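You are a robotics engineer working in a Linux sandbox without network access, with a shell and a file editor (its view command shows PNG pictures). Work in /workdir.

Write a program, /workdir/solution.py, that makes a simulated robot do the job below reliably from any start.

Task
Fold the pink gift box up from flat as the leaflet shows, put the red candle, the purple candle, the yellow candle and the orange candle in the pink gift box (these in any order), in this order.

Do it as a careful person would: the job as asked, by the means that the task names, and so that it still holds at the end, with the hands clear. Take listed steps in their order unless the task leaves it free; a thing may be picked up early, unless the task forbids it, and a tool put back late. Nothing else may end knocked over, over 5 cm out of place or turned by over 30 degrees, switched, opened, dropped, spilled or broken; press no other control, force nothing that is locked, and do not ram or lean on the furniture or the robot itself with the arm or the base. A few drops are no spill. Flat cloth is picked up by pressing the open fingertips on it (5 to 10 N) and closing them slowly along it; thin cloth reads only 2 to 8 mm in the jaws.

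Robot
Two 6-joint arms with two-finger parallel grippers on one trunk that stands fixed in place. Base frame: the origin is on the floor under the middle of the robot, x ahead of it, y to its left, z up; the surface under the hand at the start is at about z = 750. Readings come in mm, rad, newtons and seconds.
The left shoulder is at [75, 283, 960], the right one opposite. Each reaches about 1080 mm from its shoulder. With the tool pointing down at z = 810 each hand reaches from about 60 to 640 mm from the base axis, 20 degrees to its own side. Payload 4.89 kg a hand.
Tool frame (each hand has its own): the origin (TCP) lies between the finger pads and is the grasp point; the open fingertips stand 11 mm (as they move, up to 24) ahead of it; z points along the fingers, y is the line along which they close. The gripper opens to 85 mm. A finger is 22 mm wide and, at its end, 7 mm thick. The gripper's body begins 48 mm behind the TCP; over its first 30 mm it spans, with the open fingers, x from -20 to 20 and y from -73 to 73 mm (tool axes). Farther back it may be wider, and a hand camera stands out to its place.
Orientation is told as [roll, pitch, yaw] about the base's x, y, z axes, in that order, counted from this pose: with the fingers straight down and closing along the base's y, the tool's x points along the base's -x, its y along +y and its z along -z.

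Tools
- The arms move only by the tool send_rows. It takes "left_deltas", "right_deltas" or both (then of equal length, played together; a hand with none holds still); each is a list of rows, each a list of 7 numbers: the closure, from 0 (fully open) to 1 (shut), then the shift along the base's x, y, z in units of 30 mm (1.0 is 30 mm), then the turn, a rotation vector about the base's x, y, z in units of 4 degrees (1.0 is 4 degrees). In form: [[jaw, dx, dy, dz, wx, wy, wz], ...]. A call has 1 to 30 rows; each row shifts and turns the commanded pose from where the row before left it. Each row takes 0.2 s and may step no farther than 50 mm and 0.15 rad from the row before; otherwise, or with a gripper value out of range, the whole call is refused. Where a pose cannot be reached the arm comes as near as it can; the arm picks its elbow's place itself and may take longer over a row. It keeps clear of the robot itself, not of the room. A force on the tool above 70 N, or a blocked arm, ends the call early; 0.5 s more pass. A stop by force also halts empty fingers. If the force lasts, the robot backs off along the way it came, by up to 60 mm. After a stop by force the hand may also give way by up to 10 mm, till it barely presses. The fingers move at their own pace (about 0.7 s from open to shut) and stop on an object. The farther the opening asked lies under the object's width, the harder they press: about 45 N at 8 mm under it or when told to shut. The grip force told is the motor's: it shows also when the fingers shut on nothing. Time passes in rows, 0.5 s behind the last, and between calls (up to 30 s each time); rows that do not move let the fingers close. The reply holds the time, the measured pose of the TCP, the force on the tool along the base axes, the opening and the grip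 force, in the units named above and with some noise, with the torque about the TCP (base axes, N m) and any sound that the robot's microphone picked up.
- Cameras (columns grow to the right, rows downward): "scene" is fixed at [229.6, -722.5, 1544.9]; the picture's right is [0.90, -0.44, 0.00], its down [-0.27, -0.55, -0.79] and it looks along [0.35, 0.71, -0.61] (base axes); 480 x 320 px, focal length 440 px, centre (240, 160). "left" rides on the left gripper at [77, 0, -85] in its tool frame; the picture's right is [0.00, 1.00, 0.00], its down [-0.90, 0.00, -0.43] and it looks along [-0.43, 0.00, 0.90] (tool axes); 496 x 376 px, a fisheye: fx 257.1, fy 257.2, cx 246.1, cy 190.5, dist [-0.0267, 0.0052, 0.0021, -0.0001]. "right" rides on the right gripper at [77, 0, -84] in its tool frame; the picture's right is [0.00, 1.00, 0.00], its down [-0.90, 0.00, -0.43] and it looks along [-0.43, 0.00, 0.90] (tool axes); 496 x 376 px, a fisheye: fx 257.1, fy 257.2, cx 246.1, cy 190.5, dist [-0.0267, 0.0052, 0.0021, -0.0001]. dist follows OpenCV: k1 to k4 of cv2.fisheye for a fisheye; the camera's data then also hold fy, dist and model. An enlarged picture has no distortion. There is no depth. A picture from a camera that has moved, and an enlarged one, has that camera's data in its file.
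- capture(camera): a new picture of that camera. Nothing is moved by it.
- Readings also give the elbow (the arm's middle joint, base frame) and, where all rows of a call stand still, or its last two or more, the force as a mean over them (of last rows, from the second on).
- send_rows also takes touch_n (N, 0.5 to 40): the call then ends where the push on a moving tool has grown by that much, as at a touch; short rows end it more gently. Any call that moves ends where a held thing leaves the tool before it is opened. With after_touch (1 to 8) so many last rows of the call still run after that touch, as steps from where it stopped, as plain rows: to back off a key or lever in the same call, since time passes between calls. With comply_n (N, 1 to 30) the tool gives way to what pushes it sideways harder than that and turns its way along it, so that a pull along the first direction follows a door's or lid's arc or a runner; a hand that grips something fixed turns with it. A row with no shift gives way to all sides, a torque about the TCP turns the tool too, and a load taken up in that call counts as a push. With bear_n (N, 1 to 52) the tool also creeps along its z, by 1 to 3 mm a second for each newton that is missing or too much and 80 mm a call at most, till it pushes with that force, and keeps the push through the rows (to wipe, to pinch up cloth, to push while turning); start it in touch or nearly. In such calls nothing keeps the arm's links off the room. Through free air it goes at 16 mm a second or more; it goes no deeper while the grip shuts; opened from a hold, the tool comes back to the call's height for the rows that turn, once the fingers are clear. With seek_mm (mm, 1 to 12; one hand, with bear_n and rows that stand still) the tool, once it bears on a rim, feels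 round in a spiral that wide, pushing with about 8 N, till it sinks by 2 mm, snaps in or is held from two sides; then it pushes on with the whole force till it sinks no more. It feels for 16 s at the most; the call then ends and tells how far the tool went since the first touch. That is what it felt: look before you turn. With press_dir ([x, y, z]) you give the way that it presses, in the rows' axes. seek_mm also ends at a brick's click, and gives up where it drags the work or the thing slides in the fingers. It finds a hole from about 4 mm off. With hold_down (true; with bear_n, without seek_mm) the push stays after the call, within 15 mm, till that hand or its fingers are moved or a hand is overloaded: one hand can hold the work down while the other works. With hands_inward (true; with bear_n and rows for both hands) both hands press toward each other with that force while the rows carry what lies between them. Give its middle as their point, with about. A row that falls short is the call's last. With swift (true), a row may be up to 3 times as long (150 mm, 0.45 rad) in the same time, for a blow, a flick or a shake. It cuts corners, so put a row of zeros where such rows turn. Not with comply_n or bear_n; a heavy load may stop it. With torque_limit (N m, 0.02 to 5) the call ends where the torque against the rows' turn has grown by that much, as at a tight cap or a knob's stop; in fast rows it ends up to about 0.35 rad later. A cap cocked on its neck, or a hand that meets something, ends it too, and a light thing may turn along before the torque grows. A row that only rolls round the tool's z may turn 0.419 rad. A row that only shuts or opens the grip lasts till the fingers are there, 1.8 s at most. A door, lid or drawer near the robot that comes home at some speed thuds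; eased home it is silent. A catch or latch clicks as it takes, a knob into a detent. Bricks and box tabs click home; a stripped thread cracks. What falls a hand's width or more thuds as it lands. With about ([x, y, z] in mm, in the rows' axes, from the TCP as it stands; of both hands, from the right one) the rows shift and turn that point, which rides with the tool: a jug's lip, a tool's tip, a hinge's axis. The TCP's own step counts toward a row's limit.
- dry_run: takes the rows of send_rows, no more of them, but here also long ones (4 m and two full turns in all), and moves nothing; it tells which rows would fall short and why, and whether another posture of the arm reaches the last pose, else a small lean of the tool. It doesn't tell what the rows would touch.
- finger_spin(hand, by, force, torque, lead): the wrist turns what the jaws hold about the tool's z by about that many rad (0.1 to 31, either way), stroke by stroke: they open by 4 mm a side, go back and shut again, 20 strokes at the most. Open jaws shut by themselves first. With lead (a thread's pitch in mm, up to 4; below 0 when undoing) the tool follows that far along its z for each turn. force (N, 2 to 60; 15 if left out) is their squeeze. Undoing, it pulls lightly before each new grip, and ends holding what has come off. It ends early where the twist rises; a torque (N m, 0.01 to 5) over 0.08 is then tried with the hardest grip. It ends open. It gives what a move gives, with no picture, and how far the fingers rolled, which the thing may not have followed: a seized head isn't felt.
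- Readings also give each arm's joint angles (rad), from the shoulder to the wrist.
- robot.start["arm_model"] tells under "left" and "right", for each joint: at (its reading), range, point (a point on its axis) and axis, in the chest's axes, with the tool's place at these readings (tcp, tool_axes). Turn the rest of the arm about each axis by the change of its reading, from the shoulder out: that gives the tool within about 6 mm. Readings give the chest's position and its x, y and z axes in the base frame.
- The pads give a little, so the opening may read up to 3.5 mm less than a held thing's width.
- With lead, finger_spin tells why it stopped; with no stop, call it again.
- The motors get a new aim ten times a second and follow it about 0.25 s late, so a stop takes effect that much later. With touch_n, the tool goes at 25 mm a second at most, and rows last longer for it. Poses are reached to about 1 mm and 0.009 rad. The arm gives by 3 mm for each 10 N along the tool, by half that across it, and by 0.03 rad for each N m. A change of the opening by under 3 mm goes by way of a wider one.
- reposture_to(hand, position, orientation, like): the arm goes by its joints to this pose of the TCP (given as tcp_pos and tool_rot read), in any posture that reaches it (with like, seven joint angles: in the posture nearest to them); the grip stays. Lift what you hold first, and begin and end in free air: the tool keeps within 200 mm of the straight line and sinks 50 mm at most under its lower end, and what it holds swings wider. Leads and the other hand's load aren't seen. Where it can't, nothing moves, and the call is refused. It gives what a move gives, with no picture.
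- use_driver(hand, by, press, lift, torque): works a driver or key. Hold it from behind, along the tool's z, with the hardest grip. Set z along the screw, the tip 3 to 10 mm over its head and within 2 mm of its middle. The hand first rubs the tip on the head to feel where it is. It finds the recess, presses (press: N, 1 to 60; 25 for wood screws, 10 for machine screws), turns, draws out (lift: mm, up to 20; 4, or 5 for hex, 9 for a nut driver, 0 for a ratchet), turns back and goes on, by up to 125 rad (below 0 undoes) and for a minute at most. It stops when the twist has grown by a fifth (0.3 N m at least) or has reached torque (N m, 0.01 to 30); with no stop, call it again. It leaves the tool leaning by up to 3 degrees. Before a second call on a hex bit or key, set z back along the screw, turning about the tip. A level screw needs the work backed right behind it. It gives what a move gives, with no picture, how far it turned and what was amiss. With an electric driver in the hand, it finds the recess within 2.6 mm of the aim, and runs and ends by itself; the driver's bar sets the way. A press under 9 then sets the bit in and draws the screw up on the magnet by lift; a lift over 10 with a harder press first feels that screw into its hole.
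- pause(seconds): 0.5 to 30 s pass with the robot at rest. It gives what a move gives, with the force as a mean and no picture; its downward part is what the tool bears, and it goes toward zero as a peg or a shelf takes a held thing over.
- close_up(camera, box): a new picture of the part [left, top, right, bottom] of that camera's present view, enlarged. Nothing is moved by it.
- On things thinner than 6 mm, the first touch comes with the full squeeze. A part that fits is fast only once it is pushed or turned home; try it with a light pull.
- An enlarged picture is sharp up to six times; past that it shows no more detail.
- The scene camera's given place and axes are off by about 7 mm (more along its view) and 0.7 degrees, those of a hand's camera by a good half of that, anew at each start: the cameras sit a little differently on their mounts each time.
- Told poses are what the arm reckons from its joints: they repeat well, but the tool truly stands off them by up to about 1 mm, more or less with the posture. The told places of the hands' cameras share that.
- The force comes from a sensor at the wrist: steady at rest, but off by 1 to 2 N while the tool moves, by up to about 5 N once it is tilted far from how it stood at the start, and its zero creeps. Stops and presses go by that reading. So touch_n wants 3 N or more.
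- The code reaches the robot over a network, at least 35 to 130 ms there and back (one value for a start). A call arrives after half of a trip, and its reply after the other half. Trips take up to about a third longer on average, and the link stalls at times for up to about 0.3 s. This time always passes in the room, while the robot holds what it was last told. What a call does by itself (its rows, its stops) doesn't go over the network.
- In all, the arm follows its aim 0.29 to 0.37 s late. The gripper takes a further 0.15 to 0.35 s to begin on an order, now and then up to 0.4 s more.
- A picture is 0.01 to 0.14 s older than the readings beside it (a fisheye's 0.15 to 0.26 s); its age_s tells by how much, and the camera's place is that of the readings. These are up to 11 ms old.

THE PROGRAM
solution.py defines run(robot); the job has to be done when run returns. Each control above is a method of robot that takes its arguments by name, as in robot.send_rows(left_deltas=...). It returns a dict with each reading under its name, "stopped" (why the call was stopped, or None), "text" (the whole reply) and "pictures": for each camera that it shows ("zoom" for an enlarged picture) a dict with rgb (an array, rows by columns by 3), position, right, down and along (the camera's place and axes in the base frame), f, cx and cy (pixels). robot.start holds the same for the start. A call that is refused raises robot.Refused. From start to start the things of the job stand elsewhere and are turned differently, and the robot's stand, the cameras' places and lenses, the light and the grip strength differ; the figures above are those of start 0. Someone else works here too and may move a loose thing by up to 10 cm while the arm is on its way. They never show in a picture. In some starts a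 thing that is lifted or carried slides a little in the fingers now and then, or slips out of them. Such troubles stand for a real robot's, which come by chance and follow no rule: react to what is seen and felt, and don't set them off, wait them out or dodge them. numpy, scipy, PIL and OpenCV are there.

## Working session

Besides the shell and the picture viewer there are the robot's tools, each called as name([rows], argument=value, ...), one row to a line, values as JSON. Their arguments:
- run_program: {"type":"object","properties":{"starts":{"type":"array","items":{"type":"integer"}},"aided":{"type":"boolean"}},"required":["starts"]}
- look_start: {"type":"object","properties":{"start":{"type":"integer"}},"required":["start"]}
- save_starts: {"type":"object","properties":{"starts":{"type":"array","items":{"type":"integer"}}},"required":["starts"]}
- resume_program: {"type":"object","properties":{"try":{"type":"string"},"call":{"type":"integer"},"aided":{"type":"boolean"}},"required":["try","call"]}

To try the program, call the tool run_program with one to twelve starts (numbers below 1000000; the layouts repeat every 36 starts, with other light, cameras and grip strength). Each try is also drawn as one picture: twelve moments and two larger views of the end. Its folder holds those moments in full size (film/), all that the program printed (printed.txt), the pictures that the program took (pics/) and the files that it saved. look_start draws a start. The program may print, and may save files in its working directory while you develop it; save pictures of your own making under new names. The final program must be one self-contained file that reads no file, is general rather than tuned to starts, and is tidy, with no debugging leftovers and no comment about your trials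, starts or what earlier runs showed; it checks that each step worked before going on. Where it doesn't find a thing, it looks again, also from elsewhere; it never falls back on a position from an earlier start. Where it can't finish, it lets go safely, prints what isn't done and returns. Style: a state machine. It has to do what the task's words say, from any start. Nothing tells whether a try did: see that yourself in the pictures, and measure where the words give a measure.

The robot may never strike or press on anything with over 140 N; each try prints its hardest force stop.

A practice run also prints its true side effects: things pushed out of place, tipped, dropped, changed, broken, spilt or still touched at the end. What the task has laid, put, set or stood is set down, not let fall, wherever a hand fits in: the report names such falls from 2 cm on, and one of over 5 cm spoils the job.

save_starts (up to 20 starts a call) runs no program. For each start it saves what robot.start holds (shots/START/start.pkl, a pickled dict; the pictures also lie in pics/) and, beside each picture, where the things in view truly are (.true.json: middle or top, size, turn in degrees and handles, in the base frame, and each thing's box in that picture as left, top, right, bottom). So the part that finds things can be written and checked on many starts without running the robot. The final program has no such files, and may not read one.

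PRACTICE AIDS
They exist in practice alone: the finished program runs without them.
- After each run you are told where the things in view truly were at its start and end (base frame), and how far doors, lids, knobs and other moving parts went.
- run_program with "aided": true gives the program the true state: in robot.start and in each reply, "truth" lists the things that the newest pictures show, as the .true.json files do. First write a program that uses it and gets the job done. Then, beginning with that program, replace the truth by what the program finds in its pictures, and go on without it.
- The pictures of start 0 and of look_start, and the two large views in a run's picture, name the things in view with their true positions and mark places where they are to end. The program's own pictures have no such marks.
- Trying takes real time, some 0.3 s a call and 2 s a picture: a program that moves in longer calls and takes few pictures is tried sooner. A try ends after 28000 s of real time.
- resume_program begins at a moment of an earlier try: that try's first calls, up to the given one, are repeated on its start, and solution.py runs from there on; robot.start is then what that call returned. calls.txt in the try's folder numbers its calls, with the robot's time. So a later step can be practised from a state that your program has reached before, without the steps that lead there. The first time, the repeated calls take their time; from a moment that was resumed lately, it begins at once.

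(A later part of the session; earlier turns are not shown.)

View /tmp/m0.png

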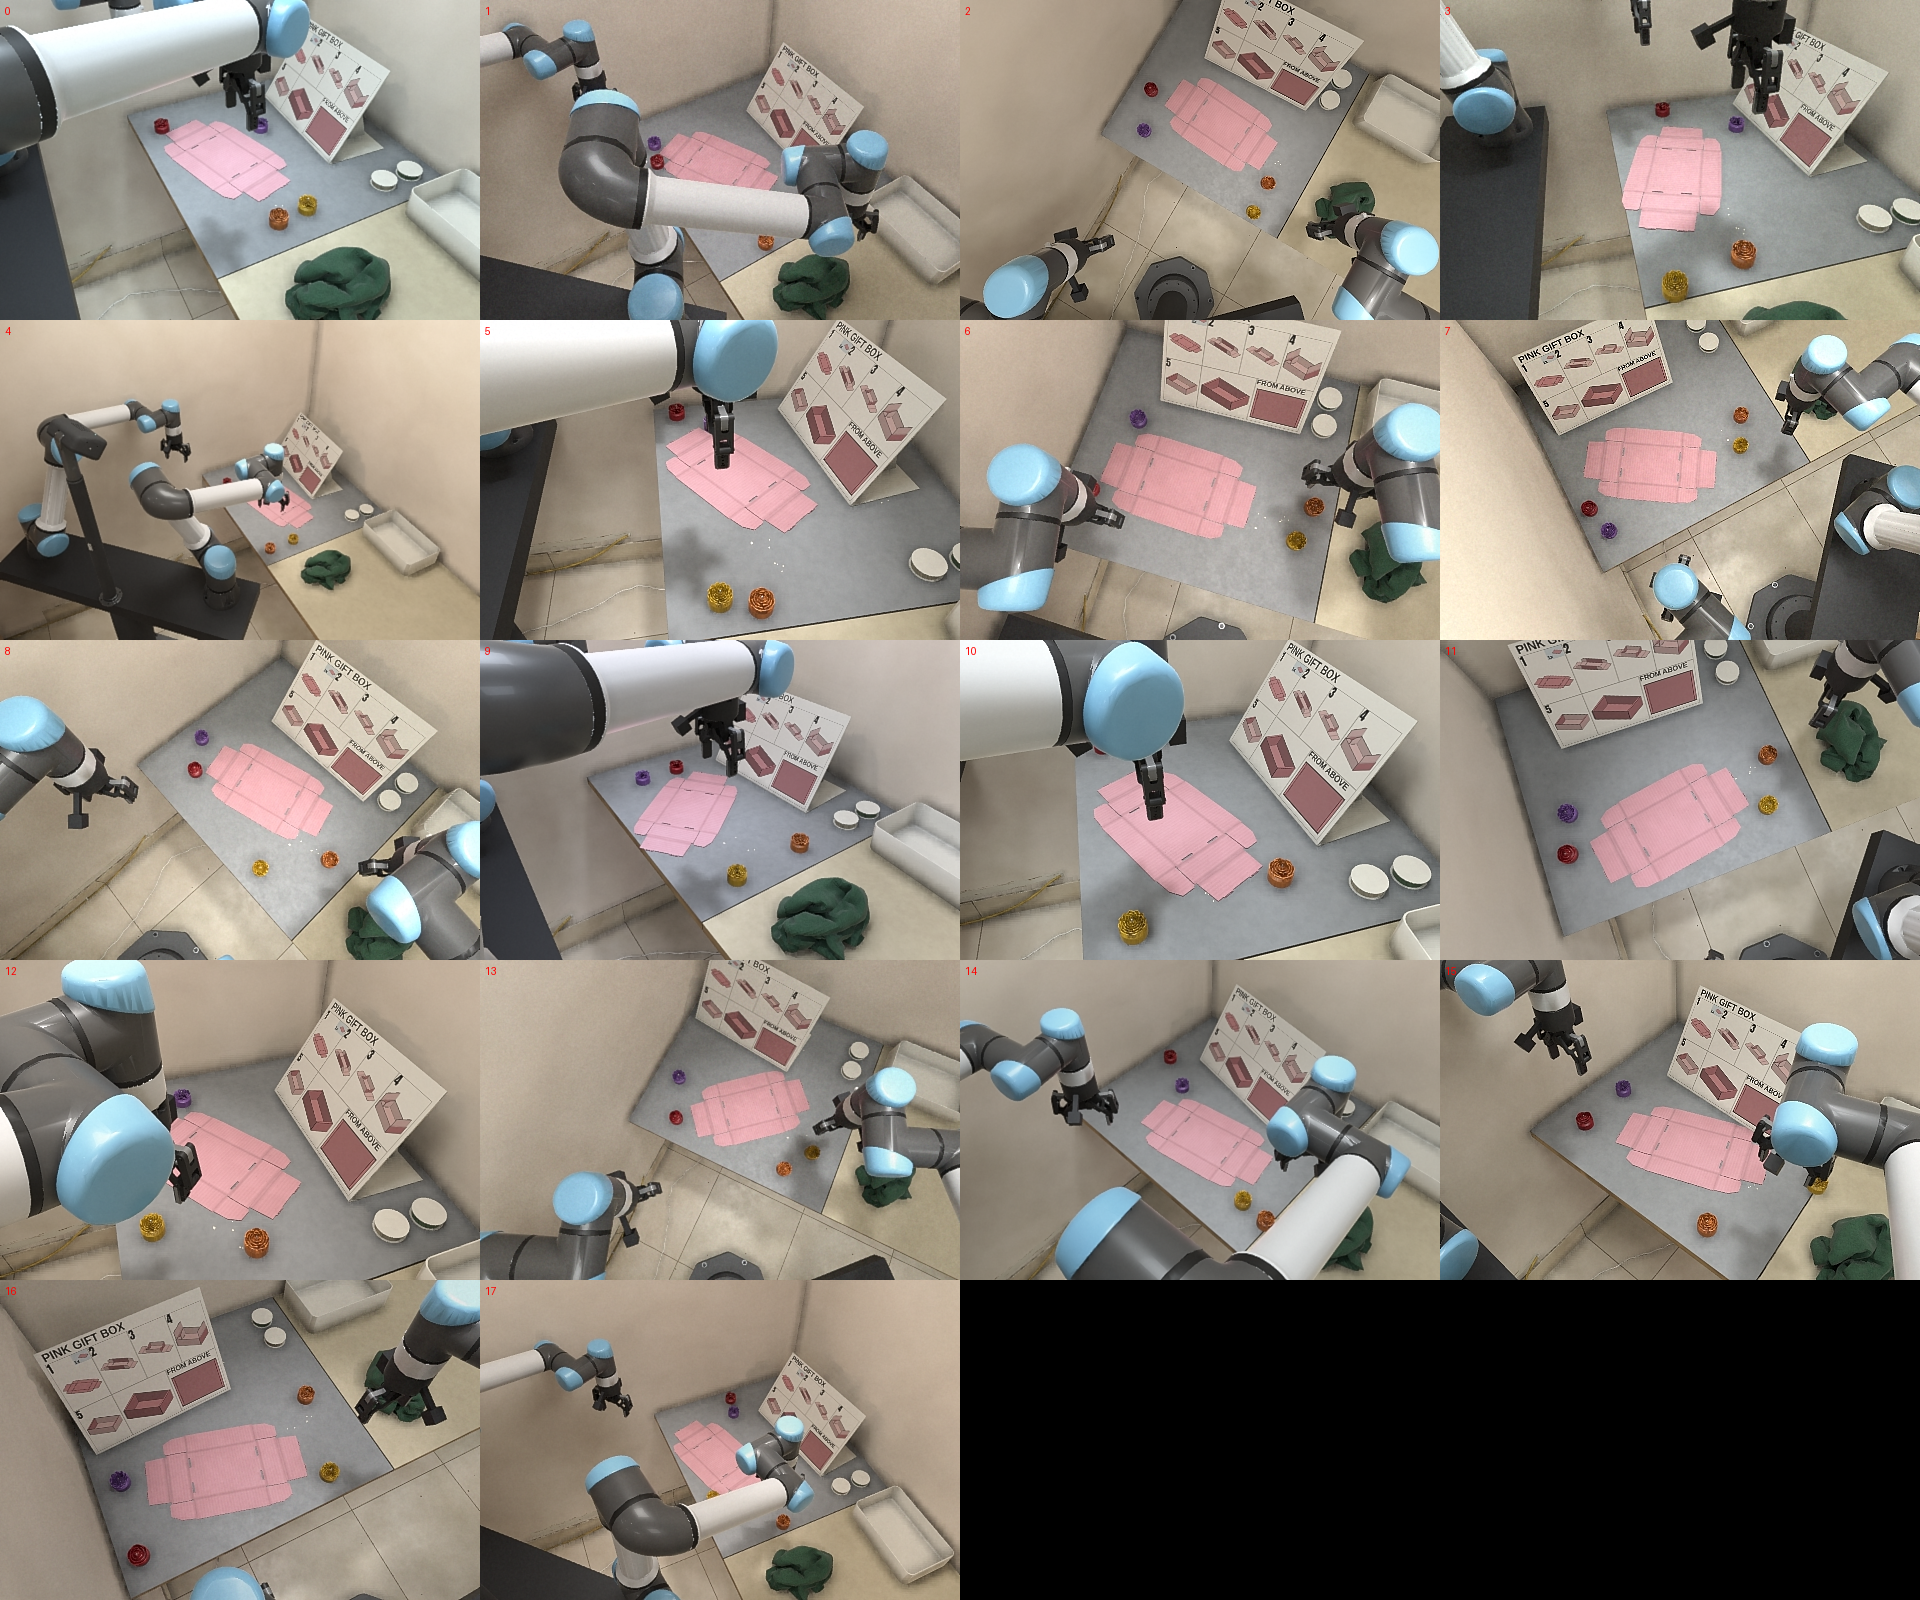

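View /tmp/m1.png

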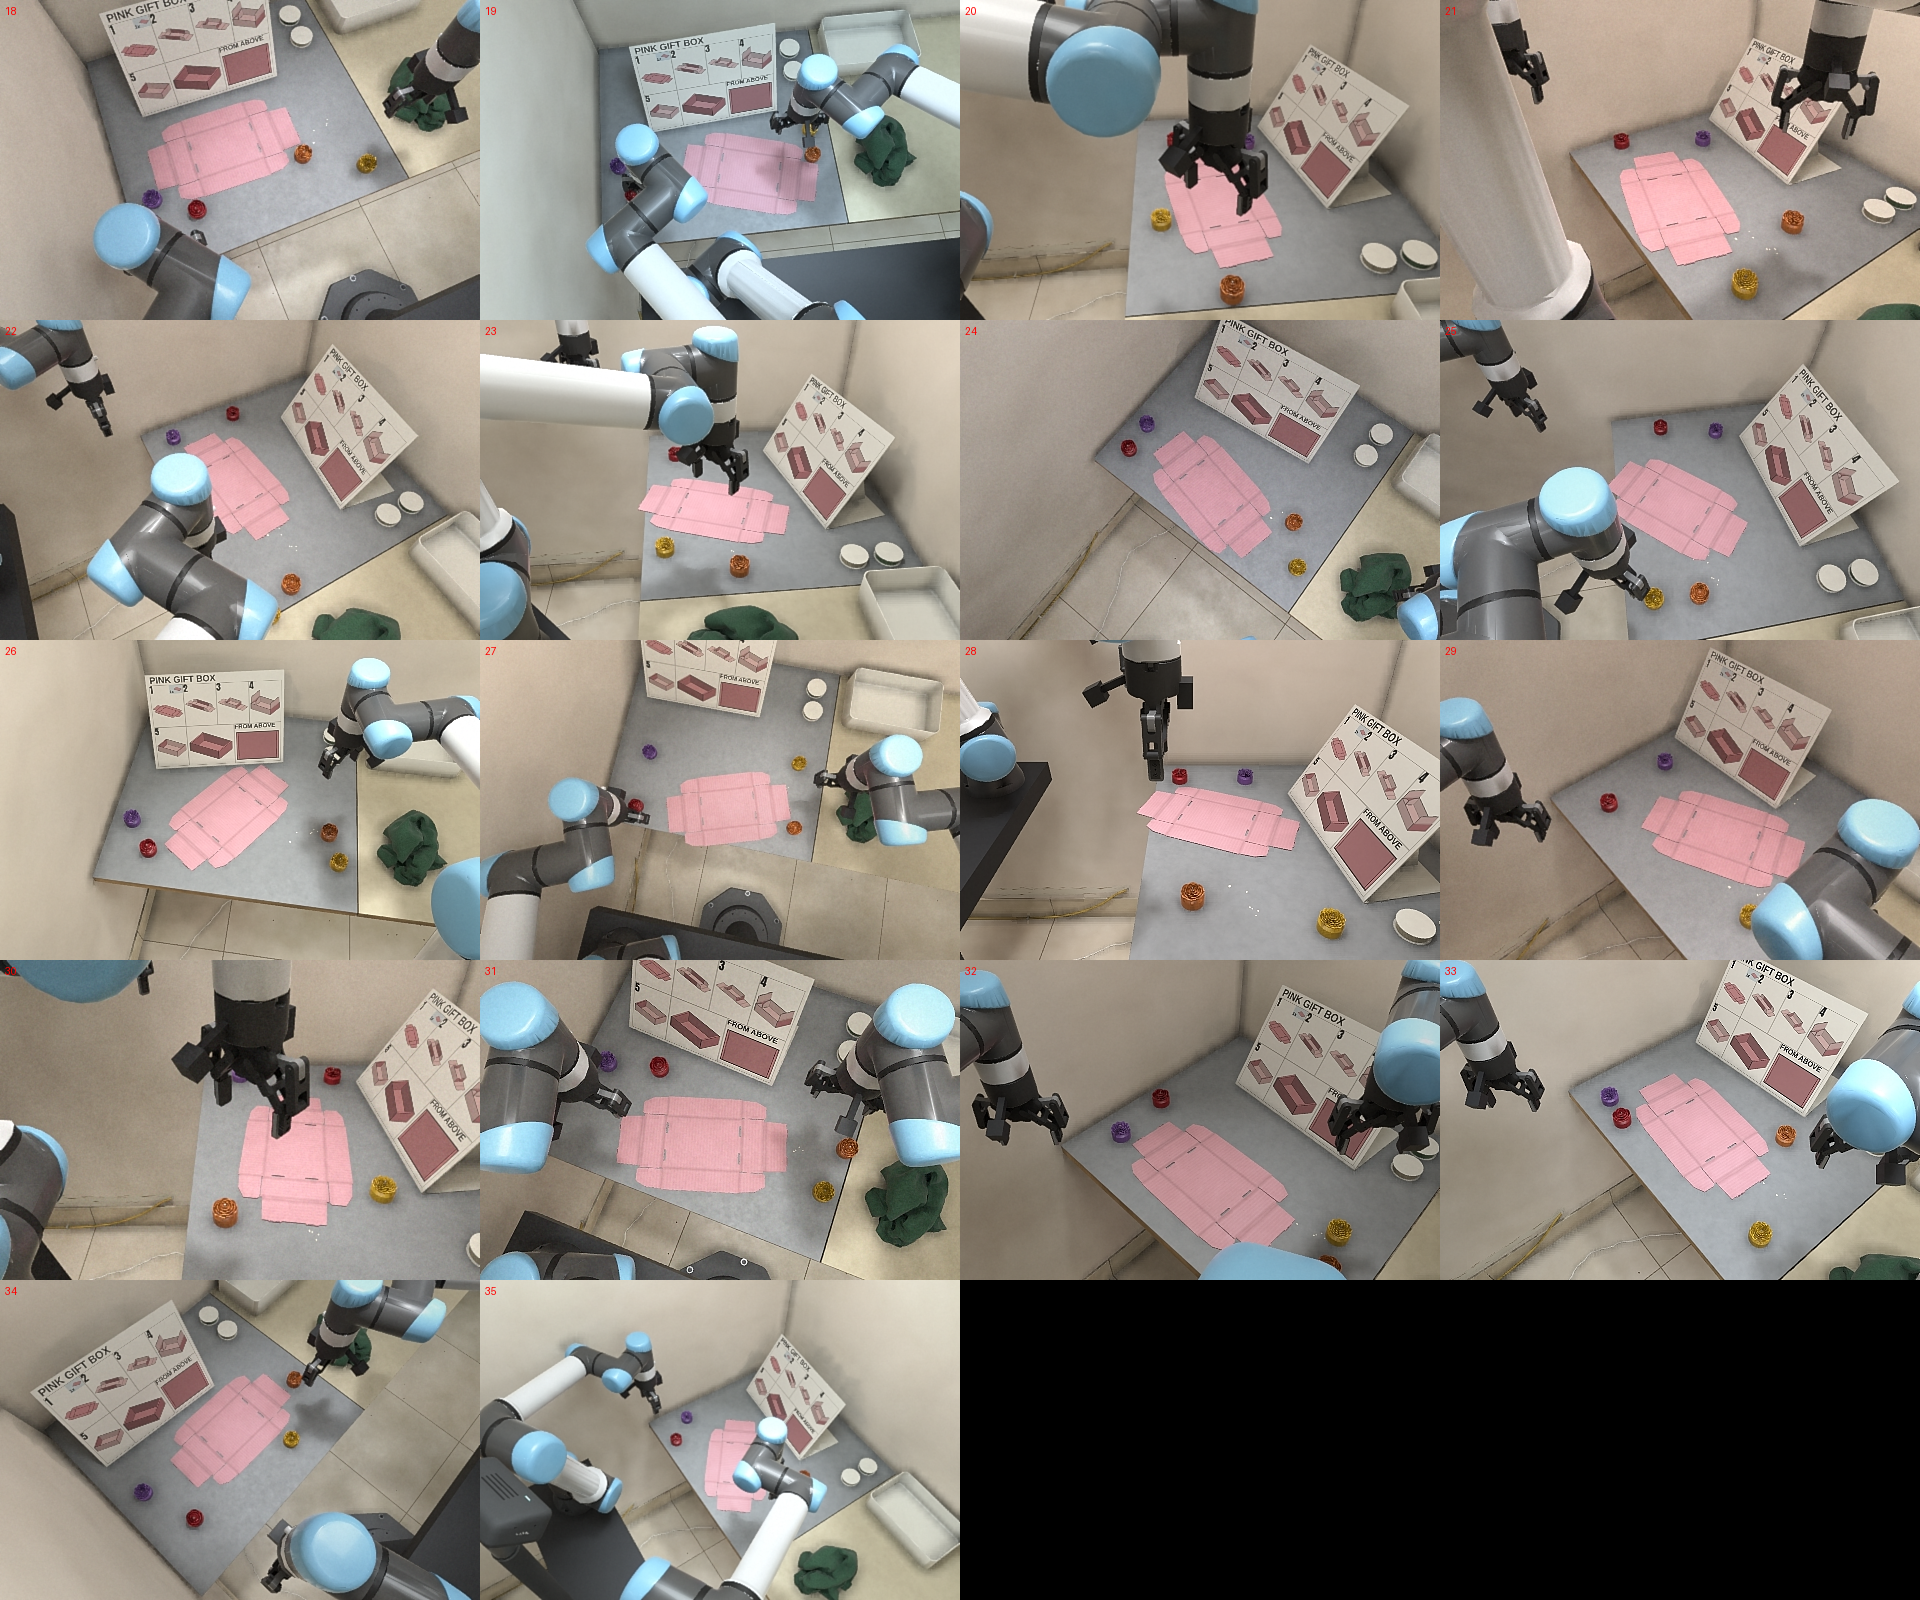

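```bash
cd /workdir; python3 -c "
import json,pickle
for s in range(36):
  T={}
  for c in ['scene','left','right']:
    for t in json.load(open(f'shots/{s}/pics/000_{c}.true.json'))['things']: T[t['name']]=t
  st=pickle.load(open(f'shots/{s}/start.pkl','rb'))
  b=T.get('pink gift box')
  print(s,b['centre'][:2],b['size'],b['yaw'],[(n[:3],[int(v) for v in t['centre'][:2]]) for n,t in T.items() if 'pink' not in n and 'centre' in t], [int(v) for v in st['left_tcp_pos']],[int(v) for v in st['right_tcp_pos']], st['left_tool_rot'][2],st['right_tool_rot'][2])
  if s==1: print([t for n,t in T.items() if 'size' not in t and 'moves' not in t])
print(set(n for s in range(36) for c in ['scene','left','right'] for n in [t['name'] for t in json.load(open(f'shots/{s}/pics/000_{c}.true.json'))['things']]))
"
```

```text
0 [643.0, 216.0] [196.0, 133.0, 3.0] -74.0 [('red', [525, 426]), ('pur', [805, 287]), ('yel', [737, -83]), ('ora', [649, -91])] [453, 329, 1001] [554, -76, 1088] 0.001 0.0
1 [695.0, -394.0] [196.0, 133.0, 3.0] -107.0 [('red', [648, -190]), ('pur', [733, -149]), ('yel', [574, -643]), ('ora', [418, -614]), ('gre', [308, -766]), ('whi', [559, -1051])] [619, -39, 997] [315, -787, 1031] 0.0 0.0
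[{'name': 'green t-shirt', 'centre': [308.0, -766.0, 781.0], 'corners': [[381.0, -851.0, 798.0], [359.0, -678.0, 763.0], [244.0, -668.0, 753.0], [214.0, -809.0, 767.0]], 'top_z': 845.0, 'own_corners': [[264.0, -770.0, 752.0], [313.0, -737.0, 751.0], [346.0, -683.0, 751.0], [300.0, -826.0, 751.0]], 'lies_open': 0.2, 'neck': [367.0, -734.0, 769.0], 'box': [195, 58, 341, 187]}]
2 [822.0, -457.0] [196.0, 133.0, 3.0] -139.0 [('red', [1006, -243]), ('pur', [867, -182]), ('yel', [486, -486]), ('ora', [572, -563]), ('gre', [414, -801])] [559, -32, 1070] [459, -625, 1047] 0.0 0.001
3 [496.0, 197.0] [196.0, 133.0, 3.0] -110.0 [('red', [525, 496]), ('pur', [725, 350]), ('yel', [408, -153]), ('ora', [556, -116])] [447, 338, 1066] [559, -40, 1079] 0.002 -0.002
4 [729.0, -473.0] [196.0, 133.0, 3.0] 59.0 [('red', [782, -187]), ('pur', [1031, -297]), ('yel', [481, -621]), ('ora', [392, -534]), ('gre', [344, -801])] [560, -17, 1042] [377, -530, 1034] 0.0 0.002
5 [645.0, 246.0] [196.0, 133.0, 3.0] 125.0 [('red', [517, 518]), ('pur', [613, 446]), ('yel', [551, -102]), ('ora', [624, -126])] [505, 404, 998] [560, -11, 1065] 0.0 0.0
6 [598.0, 263.0] [196.0, 133.0, 3.0] -92.0 [('red', [516, 489]), ('pur', [749, 429]), ('yel', [533, -81]), ('ora', [635, -108]), ('gre', [559, -324])] [424, 366, 1027] [611, -77, 1020] -0.002 -0.002
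7 [758.0, -351.0] [196.0, 133.0, 3.0] 12.0 [('red', [894, -155]), ('pur', [813, -108]), ('yel', [497, -491]), ('ora', [523, -593]), ('gre', [308, -766])] [560, -2, 1064] [411, -492, 1077] 0.0 -0.002
8 [725.0, -434.0] [196.0, 133.0, 3.0] -119.0 [('red', [775, -188]), ('pur', [898, -199]), ('yel', [462, -414]), ('ora', [497, -622]), ('gre', [308, -766]), ('cre', [699, -826])] [556, -67, 1084] [433, -674, 1020] 0.0 0.0
9 [640.0, 218.0] [196.0, 133.0, 3.0] -140.0 [('red', [718, 435]), ('pur', [592, 433]), ('yel', [586, -109]), ('ora', [794, -101]), ('gre', [659, -324])] [422, 367, 1019] [554, -78, 1073] -0.003 0.0
10 [649.0, 156.0] [196.0, 133.0, 3.0] -62.0 [('red', [525, 483]), ('pur', [673, 487]), ('yel', [536, -81]), ('ora', [823, -35])] [397, 395, 1064] [593, -17, 1007] 0.0 0.002
11 [667.0, -354.0] [196.0, 133.0, 3.0] 54.0 [('red', [873, -170]), ('pur', [924, -265]), ('yel', [449, -502]), ('ora', [500, -633]), ('gre', [308, -766])] [470, -63, 995] [461, -648, 1064] 0.0 0.0
12 [777.0, -337.0] [196.0, 133.0, 3.0] 81.0 [('red', [885, -87]), ('pur', [929, -156]), ('yel', [549, -329]), ('ora', [609, -530]), ('gre', [379, -695])] [558, 51, 1065] [484, -423, 1025] 0.0 0.0
13 [762.0, -348.0] [196.0, 133.0, 3.0] 85.0 [('red', [809, -82]), ('pur', [954, -139]), ('yel', [533, -488]), ('ora', [514, -373]), ('gre', [379, -695]), ('cre', [769, -755])] [557, 57, 1049] [568, -493, 998] 0.0 0.0
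14 [718.0, -355.0] [196.0, 133.0, 3.0] 54.0 [('red', [1091, -240]), ('pur', [943, -284]), ('yel', [488, -454]), ('ora', [424, -509]), ('gre', [379, -695])] [555, -73, 1042] [423, -568, 1026] 0.0 0.0
15 [694.0, 160.0] [196.0, 133.0, 3.0] 108.0 [('red', [565, 456]), ('pur', [733, 462]), ('yel', [782, -169]), ('ora', [516, -15]), ('gre', [659, -324])] [519, 385, 1054] [591, -127, 1012] 0.0 0.0
16 [694.0, 287.0] [196.0, 133.0, 3.0] 75.0 [('red', [578, 568]), ('pur', [775, 550]), ('yel', [562, 48]), ('ora', [796, -17]), ('gre', [709, -274])] [363, 427, 1013] [560, 0, 1061] 0.0 -0.002
17 [773.0, -295.0] [196.0, 133.0, 3.0] -119.0 [('red', [1094, -236]), ('pur', [1018, -278]), ('yel', [576, -356]), ('ora', [572, -626]), ('gre', [414, -731])] [660, 61, 995] [538, -589, 1011] 0.0 0.0
18 [720.0, 367.0] [196.0, 133.0, 3.0] 88.0 [('red', [575, 497]), ('pur', [645, 599]), ('yel', [524, 25]), ('ora', [614, 174]), ('gre', [660, -224])] [454, 564, 985] [560, -4, 1014] 0.0 0.0
19 [438.0, 204.0] [196.0, 133.0, 3.0] 74.0 [('red', [400, 568]), ('pur', [499, 612]), ('yel', [560, -6]), ('ora', [470, 1])] [326, 455, 1052] [465, 89, 1001] 0.0 -0.002
20 [710.0, -443.0] [196.0, 133.0, 3.0] -125.0 [('red', [830, -181]), ('pur', [964, -358]), ('yel', [554, -394]), ('ora', [503, -635]), ('gre', [379, -766])] [560, -15, 1086] [443, -634, 1052] 0.002 0.005
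21 [648.0, -342.0] [196.0, 133.0, 3.0] 30.0 [('red', [859, -126]), ('pur', [934, -364]), ('yel', [409, -531]), ('ora', [605, -624]), ('gre', [308, -766])] [559, -28, 1030] [487, -604, 1066] 0.0 0.002
22 [790.0, 341.0] [196.0, 133.0, 3.0] 96.0 [('red', [926, 596]), ('pur', [694, 590]), ('yel', [679, -66]), ('ora', [763, -29]), ('gre', [810, -224])] [502, 506, 1004] [560, 33, 998] 0.0 0.0
23 [696.0, -357.0] [196.0, 133.0, 3.0] -64.0 [('red', [815, -91]), ('pur', [966, -111]), ('yel', [483, -374]), ('ora', [553, -557]), ('gre', [379, -695])] [560, -19, 1070] [498, -524, 1040] 0.0 0.0
24 [676.0, -371.0] [196.0, 133.0, 3.0] 33.0 [('red', [842, -135]), ('pur', [917, -197]), ('yel', [423, -588]), ('ora', [553, -600]), ('gre', [344, -801])] [319, 399, 1086] [316, -789, 1019] 0.002 0.0
25 [681.0, -402.0] [196.0, 133.0, 3.0] -86.0 [('red', [893, -191]), ('pur', [992, -352]), ('yel', [429, -519]), ('ora', [503, -604]), ('gre', [344, -801])] [559, -30, 986] [381, -483, 1004] 0.002 0.0
26 [798.0, -347.0] [196.0, 133.0, 3.0] 98.0 [('red', [836, -84]), ('pur', [952, -96]), ('yel', [472, -493]), ('ora', [559, -538]), ('gre', [379, -695]), ('cre', [769, -755])] [320, 422, 1029] [593, -542, 1052] 0.0 -0.002
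27 [571.0, 190.0] [196.0, 133.0, 3.0] -72.0 [('red', [514, 501]), ('pur', [711, 501]), ('yel', [774, -22]), ('ora', [548, -42]), ('gre', [659, -274])] [465, 448, 994] [654, -88, 986] 0.0 0.0
28 [675.0, 322.0] [196.0, 133.0, 3.0] 158.0 [('red', [570, 516]), ('pur', [771, 515]), ('yel', [870, -37]), ('ora', [610, 32]), ('gre', [709, -274])] [451, 500, 1070] [560, 14, 1086] 0.0 -0.002
29 [766.0, -413.0] [196.0, 133.0, 3.0] -108.0 [('red', [840, -95]), ('pur', [1018, -234]), ('yel', [531, -480]), ('ora', [653, -631]), ('gre', [379, -695])] [560, 0, 988] [377, -540, 1018] 0.0 0.0
30 [684.0, -412.0] [196.0, 133.0, 3.0] -142.0 [('red', [986, -303]), ('pur', [813, -109]), ('yel', [696, -622]), ('ora', [436, -439]), ('gre', [308, -766])] [559, -32, 1071] [386, -548, 1087] 0.0 0.0
31 [463.0, 237.0] [196.0, 133.0, 3.0] 108.0 [('red', [609, 416]), ('pur', [574, 550]), ('yel', [452, -77]), ('ora', [574, -101])] [397, 395, 1086] [560, -2, 1067] 0.0 0.0
32 [746.0, -281.0] [196.0, 133.0, 3.0] -137.0 [('red', [1018, -160]), ('pur', [889, -65]), ('yel', [591, -548]), ('ora', [509, -506]), ('gre', [379, -695])] [646, 38, 1000] [552, -522, 1072] 0.002 0.0
33 [803.0, -337.0] [196.0, 133.0, 3.0] -138.0 [('red', [802, -130]), ('pur', [873, -80]), ('yel', [521, -494]), ('ora', [795, -559]), ('gre', [414, -731])] [645, 38, 982] [509, -585, 1086] -0.002 -0.001
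34 [769.0, 160.0] [196.0, 133.0, 3.0] 89.0 [('red', [654, 438]), ('pur', [816, 487]), ('yel', [605, 73]), ('ora', [731, -93]), ('gre', [709, -324])] [429, 360, 1089] [643, -38, 986] -0.002 -0.002
35 [652.0, 252.0] [196.0, 133.0, 3.0] 52.0 [('red', [499, 469]), ('pur', [593, 545]), ('yel', [725, 19]), ('ora', [823, 54]), ('gre', [659, -274])] [425, 487, 1026] [560, -3, 1041] 0.0 0.0
{'white laundry tray', 'pink gift box left inner wall', 'pink gift box right wall top', 'yellow candle', 'pink gift box left wall top', 'pink gift box back wall', 'pink gift box left front ear', 'purple candle', 'green t-shirt', 'cream ribbon reel', 'pink gift box', 'pink gift box front wall', 'red candle', 'orange candle', 'pink gift box right front ear', 'pink gift box right back ear', 'pink gift box left back ear', 'pink gift box right inner wall', 'pink gift box left outer wall', 'pink gift box right outer wall', 'pink gift box inside'}
```

```bash
cd /workdir; cat > solution.py <<'E'
import numpy as np
from PIL import Image
def run(robot):
    r=robot.close_up(camera='scene',box=[195,0,385,125]); print(r['text']); print({k:(v if k!='rgb' else v.shape) for k,v in r['pictures']['zoom'].items()})
    r=robot.close_up(camera='scene',box=[200,0,290,60])
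    r=robot.close_up(camera='scene',box=[290,0,380,60])
    r=robot.close_up(camera='scene',box=[200,40,300,106])
    r=robot.close_up(camera='scene',box=[130,100,310,220])
    print(robot.start.get('truth'))
    print([a for a in dir(robot) if not a.startswith('__')])
E
```

```text
(no output)
```

run_program(starts=[6], aided=true)

```text
start 6: the program ran to its end; ended at 1 s after 5 calls; force stops 0; side effects: none; picture: runs/003_start6/film.png
truly, at the start (base frame, mm): pink gift box middle [598.0, 263.0, 751.0], turned -92.0 degrees; red candle middle [516.0, 489.0, 769.0], turned 12.0 degrees; pink gift box inside top [602.0, 263.0, 753.0], turned -92.0 degrees; purple candle middle [749.0, 429.0, 769.0], turned -78.0 degrees; yellow candle middle [533.0, -81.0, 769.0], turned 114.0 degrees; orange candle middle [635.0, -108.0, 769.0], turned 7.0 degrees; pink gift box left front ear middle [511.0, 391.0, 751.0], turned to 0.0 degrees (shut 90.0, open 0.0); pink gift box front wall middle [505.0, 267.0, 751.0], turned to 0.0 degrees (shut 90.0, open 0.0); pink gift box right inner wall middle [591.0, 79.0, 751.0], turned to 0.0 degrees (shut 90.0, open 0.0); pink gift box right wall top middle [592.0, 109.0, 751.0], turned to 0.0 degrees (shut 90.0, open 0.0); pink gift box left outer wall middle [603.0, 388.0, 751.0], turned to 0.0 degrees (shut 90.0, open 0.0); pink gift box left wall top middle [604.0, 418.0, 751.0], turned to 0.0 degrees (shut 90.0, open 0.0); pink gift box left inner wall middle [606.0, 447.0, 751.0], turned to 0.0 degrees (shut 90.0, open 0.0); pink gift box right outer wall middle [593.0, 139.0, 751.0], turned to 0.0 degrees (shut 90.0, open 0.0); green t-shirt middle [559.0, -324.0, 781.0], its own corners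 (two of the hem, then the upper outer ends) [[531.0, -358.0, 752.0], [542.0, -300.0, 751.0], [527.0, -238.0, 751.0], [596.0, -372.0, 751.0]], the middle of its top edge [579.0, -260.0, 769.0], 20% lying open; pink gift box right back ear middle [685.0, 135.0, 751.0], turned to 0.0 degrees (shut 90.0, open 0.0)
truly, at the end (base frame, mm): pink gift box middle [598.0, 263.0, 751.0], turned -92.0 degrees; red candle middle [516.0, 489.0, 769.0], turned 12.0 degrees; pink gift box inside top [602.0, 263.0, 753.0], turned -92.0 degrees; purple candle middle [749.0, 429.0, 769.0], turned -78.0 degrees; yellow candle middle [533.0, -81.0, 769.0], turned 114.0 degrees; orange candle middle [635.0, -108.0, 769.0], turned 7.0 degrees; pink gift box left front ear middle [511.0, 391.0, 751.0], turned to 0.0 degrees (shut 90.0, open 0.0); pink gift box front wall middle [505.0, 267.0, 751.0], turned to 0.0 degrees (shut 90.0, open 0.0); pink gift box right inner wall middle [591.0, 79.0, 751.0], turned to 0.0 degrees (shut 90.0, open 0.0); pink gift box right wall top middle [592.0, 109.0, 751.0], turned to 0.0 degrees (shut 90.0, open 0.0); pink gift box left outer wall middle [603.0, 388.0, 751.0], turned to 0.0 degrees (shut 90.0, open 0.0); pink gift box left wall top middle [604.0, 418.0, 751.0], turned to 0.0 degrees (shut 90.0, open 0.0); pink gift box left inner wall middle [606.0, 447.0, 751.0], turned to 0.0 degrees (shut 90.0, open 0.0); pink gift box right outer wall middle [593.0, 139.0, 751.0], turned to 0.0 degrees (shut 90.0, open 0.0); green t-shirt middle [559.0, -324.0, 781.0], its own corners (two of the hem, then the upper outer ends) [[531.0, -358.0, 752.0], [542.0, -300.0, 751.0], [527.0, -238.0, 751.0], [596.0, -372.0, 751.0]], the middle of its top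 edge [579.0, -260.0, 769.0], 20% lying open; pink gift box right back ear middle [685.0, 135.0, 751.0], turned to 0.0 degrees (shut 90.0, open 0.0)
truly, parts that move: pink gift box left front ear turns from 90 (shut) to 0 (open) degrees: 0 at the start, 0 to 0 on the way, 0 at the end; pink gift box front wall turns from 90 (shut) to 0 (open) degrees: 0 at the start, 0 to 0 on the way, 0 at the end; pink gift box right inner wall turns from 90 (shut) to 0 (open) degrees: 0 at the start, 0 to 0 on the way, 0 at the end; pink gift box right wall top turns from 90 (shut) to 0 (open) degrees: 0 at the start, 0 to 0 on the way, 0 at the end; pink gift box left outer wall turns from 90 (shut) to 0 (open) degrees: 0 at the start, 0 to 0 on the way, 0 at the end; pink gift box left wall top turns from 90 (shut) to 0 (open) degrees: 0 at the start, 0 to 0 on the way, 0 at the end; pink gift box left inner wall turns from 90 (shut) to 0 (open) degrees: 0 at the start, 0 to 0 on the way, 0 at the end; pink gift box right outer wall turns from 90 (shut) to 0 (open) degrees: 0 at the start, 0 to 0 on the way, 0 at the end
, 'centre': [533.0, -81.0, 769.0], 'size': [48.0, 48.0, 39.0], 'yaw': 114.0, 'tilt': 0, 'foot_top_z': [750.0, 789.0]}, {'name': 'orange candle', 'centre': [635.0, -108.0, 769.0], 'size': [48.0, 48.0, 39.0], 'yaw': 7.0, 'tilt': 0, 'foot_top_z': [750.0, 789.0]}, {'name': 'pink gift box left front ear', 'centre': [511.0, 391.0, 751.0], 'handles': [[517.0, 416.0, 751.0]], 'moves': 'turns', 'axis': [1.0, -0.04, 0.0], 'pivot': [508.0, 362.0, 751.0], 'now': 0.0, 'shut_open': [90.0, 0.0]}, {'name': 'pink gift box front wall', 'centre': [505.0, 267.0, 751.0], 'moves': 'turns', 'axis': [0.04, 1.0, 0.0], 'pivot': [532.0, 266.0, 751.0], 'now': 0.0, 'shut_open': [90.0, 0.0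]}, {'name': 'pink gift box right inner wall', 'centre': [591.0, 79.0, 751.0], 'handles': [[590.0, 61.0, 751.0]], 'moves': 'turns', 'axis': [-1.0, 0.04, 0.0], 'pivot': [592.0, 105.0, 751.0], 'now': 0.0, 'shut_open': [90.0, 0.0]}, {'name': 'pink gift box right wall top', 'centre': [592.0, 109.0, 751.0], 'moves': 'turns', 'axis': [-1.0, 0.04, 0.0], 'pivot': [592.0, 112.0, 751.0], 'now': 0.0, 'shut_open': [90.0, 0.0]}, {'name': 'pink gift box left outer wall', 'centre': [603.0, 388.0, 751.0], 'moves': 'turns', 'axis': [1.0, -0.04, 0.0], 'pivot': [602.0, 362.0, 751.0], 'now': 0.0, 'shut_open': [90.0, 0.0]}, {'name': 'pink gift box left wall top', 'centre': [604.0, 418.0, 751.0], 'moves': 'turns', 'axis': [1.0, -0.04, 0.0], 'pivot': [604.0, 415.0, 751.0], 'now': 0.0, 'shut_open': [90.0, 0.0]}, {'name': 'pink gift box left inner wall', 'centre': [606.0, 447.0, 751.0], 'handles': [[606.0, 466.0, 751.0]], 'moves': 'turns', 'axis': [1.0, -0.04, 0.0], 'pivot': [605.0, 421.0, 751.0], 'now': 0.0, 'shut_open': [90.0, 0.0]}, {'name': 'pink gift box right outer wall', 'centre': [593.0, 139.0, 751.0], 'moves': 'turns', 'axis': [-1.0, 0.04, 0.0], 'pivot': [594.0, 165.0, 751.0], 'now': 0.0, 'shut_open': [90.0, 0.0]}, {'name': 'green t-shirt', 'centre': [559.0, -324.0, 781.0], 'corners': [[671.0, -332.0, 798.0], [533.0, -226.0, 763.0], [445.0, -300.0, 753.0], [523.0, -421.0, 767.0]], 'top_z': 845.0, 'own_corners': [[531.0, -358.0, 752.0], [542.0, -300.0, 751.0], [527.0, -238.0, 751.0], [596.0, -372.0, 751.0]], 'lies_open': 0.2, 'neck': [579.0, -260.0, 769.0]}, {'name': 'pink gift box right back ear', 'centre': [685.0, 135.0, 751.0], 'handles': [[680.0, 111.0, 751.0]], 'moves': 'turns', 'axis': [-1.0, 0.04, 0.0], 'pivot': [688.0, 165.0, 751.0], 'now': 0.0, 'shut_open': [90.0, 0.0]}]
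['Refused', '_answer', '_n', 'start']
```

```bash
cd /workdir; ls -R runs/003_start6; head -c 1200 runs/003_start6/printed.txt; python3 -c "
from PIL import Image
import glob
fs=sorted(glob.glob('runs/003_start6/pics/*zoom*.png'))
ims=[Image.open(f) for f in fs]
print([i.size for i in ims])
W=Image.new('RGB',(1920,1400))
for i,im in enumerate(ims[1:]): W.paste(im.resize((960,int(960*im.size[1]/im.size[0])),Image.LANCZOS),(960*(i%2),700*(i//2)))
W.save('/tmp/a.png')"
```

```text
runs/003_start6:
calls.txt
film
film.png
pics
printed.txt
solution.py

runs/003_start6/film:
00_0s.png
01_0s.png
02_0s.png
03_0s.png
04_0s.png
05_0s.png
06_1s.png
07_1s.png
08_1s.png
09_1s.png
10_1s.png
11_1s.png

runs/003_start6/pics:
000_left.json
000_left.png
000_right.json
000_right.png
000_scene.json
000_scene.png
001_zoom.json
001_zoom.png
002_zoom.json
002_zoom.png
003_zoom.json
003_zoom.png
004_zoom.json
004_zoom.png
005_zoom.json
005_zoom.png
2.53 times; it has an f, cx and cy of its own
{'position': array([ 365.8,  120.4, 1717.5]), 'right': array([ 0.2754, -0.9613,  0.    ]), 'down': array([-0.9246, -0.2649, -0.2738]), 'along': array([ 0.2632,  0.0754, -0.9618]), 'f': 911.0, 'cx': 113.7, 'cy': 404.2, 'age_s': 0.053, 'rgb': (320, 480, 3)}
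[{'name': 'pink gift box', 'centre': [598.0, 263.0, 751.0], 'size': [196.0, 133.0, 3.0], 'yaw': -92.0, 'tilt': 0, 'foot_top_z': [750.0, 753.0]}, {'name': 'red candle', 'centre': [516.0, 489.0, 769.0], 'size': [48.0, 48.0, 39.0], 'yaw': 12.0, 'tilt': 0, 'foot_top_z': [750.0, 789.0]}, {'name': 'pink gift box inside', 'top': [602.0, 263.0, 753.0], 'size': [152.0, 106.0], 'yaw': -92.0}, {'name': 'purple candle', 'centre': [749.0, 429.0, 769.0], 'size': [48.0, 48.0, 39.0], 'yaw': -78.0, 'tilt': 0, 'foot_top_z': [750.0, 789.0]}, {'name': 'yellow candle', 'centre': [533.0, -81.0, 769.0], 'size': [48.0, 48.0, 39.0], 'yaw': 114.0, 'tilt': 0, 'foot_top_z': [750.0, 789.0]}, {'name': 'orange candle', 'centre': [635.0, -108.0, 769.0], 'size': [48.0, 48.0, 39.0], 'yaw': 7.0, 'tilt': 0, 'foot_top_z': [750.0, 789.0]}, {'name': 'pink gift box left front ear', 'centre': [511.0, 391.0, 751.0], 'handles':[(480, 320), (480, 320), (480, 320), (480, 320), (480, 320)]
```

View /tmp/a.png

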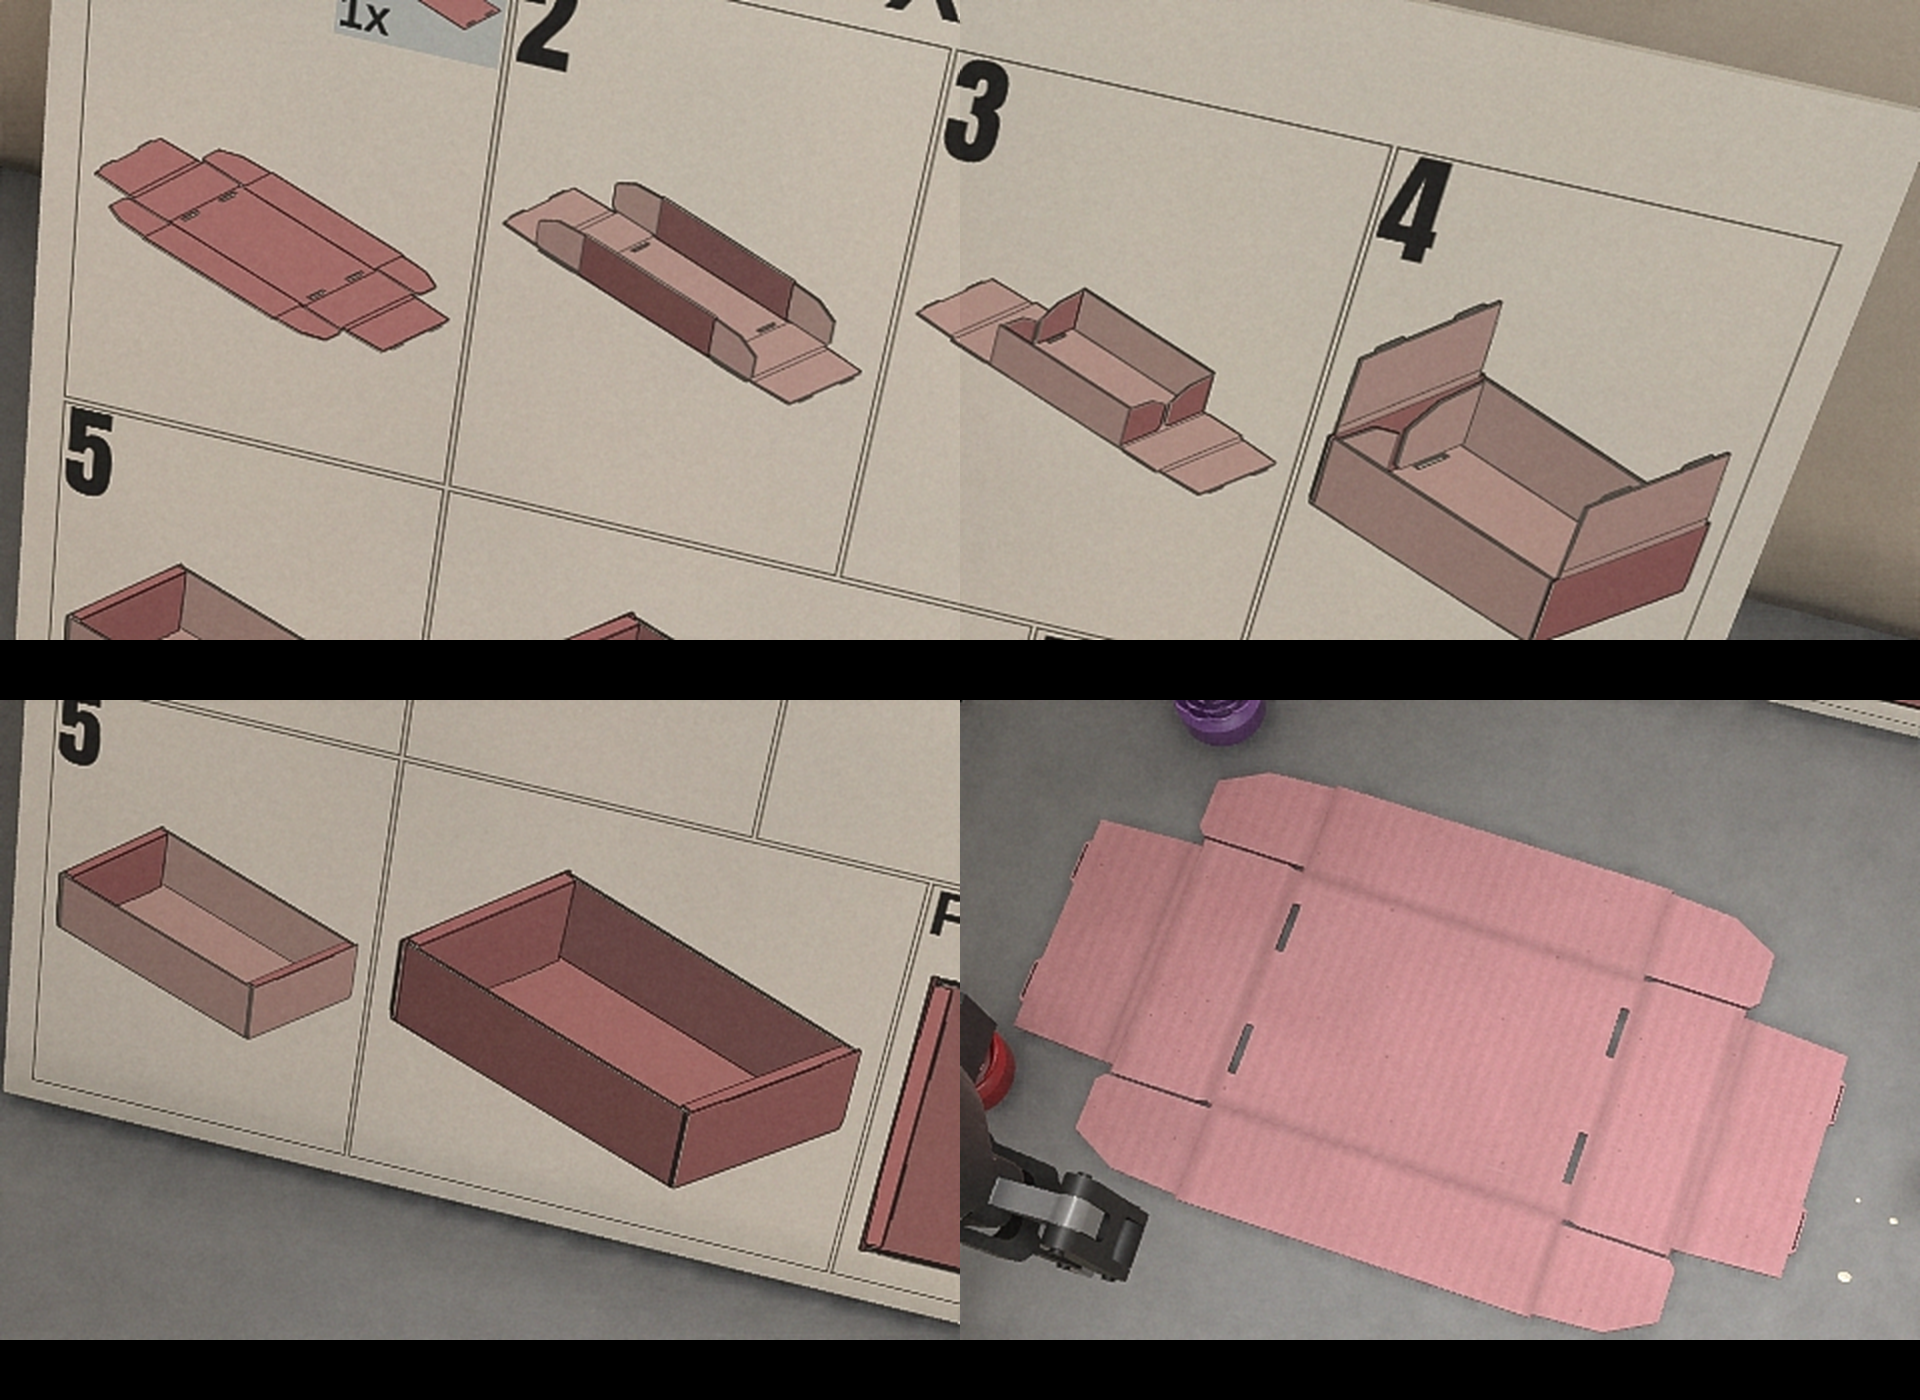

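```bash
cd /workdir; cat runs/003_start6/calls.txt; python3 -m pip list 2>/dev/null | head -30; python3 - <<'E'
import json,numpy as np
from collections import defaultdict
D=defaultdict(list)
for s in range(36):
  T={}
  for c in ['scene','left','right']:
    for t in json.load(open(f'shots/{s}/pics/000_{c}.true.json'))['things']: T[t['name']]=t
  b=T['pink gift box']; a=np.radians(b['yaw']); R=np.array([[np.cos(a),np.sin(a),0],[-np.sin(a),np.cos(a),0],[0,0,1]])
  for n,t in T.items():
    if 'pivot' in t:
      for k in ('centre','pivot'): D[n,k].append(R@(np.array(t[k])-b['centre']))
    if 'top' in t and 'pink' in n: D[n,'top'].append(R@(np.array(t['top'])-b['centre']))
for k in sorted(D): print(k,np.round(np.mean(D[k],0),1),np.round(np.std(D[k],0),1),len(D[k]))
E
```

```text
1 0.1 s close_up
2 0.2 s close_up
3 0.4 s close_up
4 0.5 s close_up
5 0.6 s close_up
('pink gift box back wall', 'centre') [-0.1 93.2  0. ] [0.5 0.4 0. ] 20
('pink gift box back wall', 'pivot') [-0.1 66.5  0. ] [0.5 0.4 0. ] 20
('pink gift box front wall', 'centre') [ -0.  -93.1   0. ] [0.7 0.5 0. ] 21
('pink gift box front wall', 'pivot') [ -0.  -66.5   0. ] [0.7 0.4 0. ] 21
('pink gift box inside', 'top') [0.1 4.  2. ] [0.4 0.4 0. ] 36
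('pink gift box left back ear', 'centre') [-124.4   91.7    0. ] [0.6 0.7 0. ] 22
('pink gift box left back ear', 'pivot') [-94.9  93.7   0. ] [0.6 0.6 0. ] 22
('pink gift box left front ear', 'centre') [-124.6  -91.6    0. ] [0.7 0.7 0. ] 26
('pink gift box left front ear', 'pivot') [-94.9 -93.6   0. ] [0.8 0.7 0. ] 26
('pink gift box left inner wall', 'centre') [-1.842e+02  1.000e-01  0.000e+00] [0.4 1.1 0. ] 27
('pink gift box left inner wall', 'pivot') [-1.581e+02  1.000e-01  0.000e+00] [0.5 1.  0. ] 27
('pink gift box left outer wall', 'centre') [-125.    0.    0.] [0.5 0.7 0. ] 28
('pink gift box left outer wall', 'pivot') [-98.3   0.    0. ] [0.5 0.6 0. ] 28
('pink gift box left wall top', 'centre') [-1.548e+02  1.000e-01  0.000e+00] [0.4 0.9 0. ] 29
('pink gift box left wall top', 'pivot') [-151.2    0.2    0. ] [0.5 0.9 0. ] 29
('pink gift box right back ear', 'centre') [124.5  91.8   0. ] [0.6 0.7 0. ] 29
('pink gift box right back ear', 'pivot') [95.  93.6  0. ] [0.6 0.7 0. ] 29
('pink gift box right front ear', 'centre') [124.4 -92.2   0. ] [0.6 0.4 0. ] 18
('pink gift box right front ear', 'pivot') [ 94.8 -94.    0. ] [0.6 0.5 0. ] 18
('pink gift box right inner wall', 'centre') [184.4  -0.5   0. ] [0.4 0.9 0. ] 22
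('pink gift box right inner wall', 'pivot') [158.1  -0.4   0. ] [0.4 0.8 0. ] 22
('pink gift box right outer wall', 'centre') [125.   -0.2   0. ] [0.4 0.8 0. ] 28
('pink gift box right outer wall', 'pivot') [98.4 -0.2  0. ] [0.5 0.6 0. ] 28
('pink gift box right wall top', 'centre') [154.9  -0.4   0. ] [0.5 0.7 0. ] 24
('pink gift box right wall top', 'pivot') [151.4  -0.4   0. ] [0.5 0.7 0. ] 24
```

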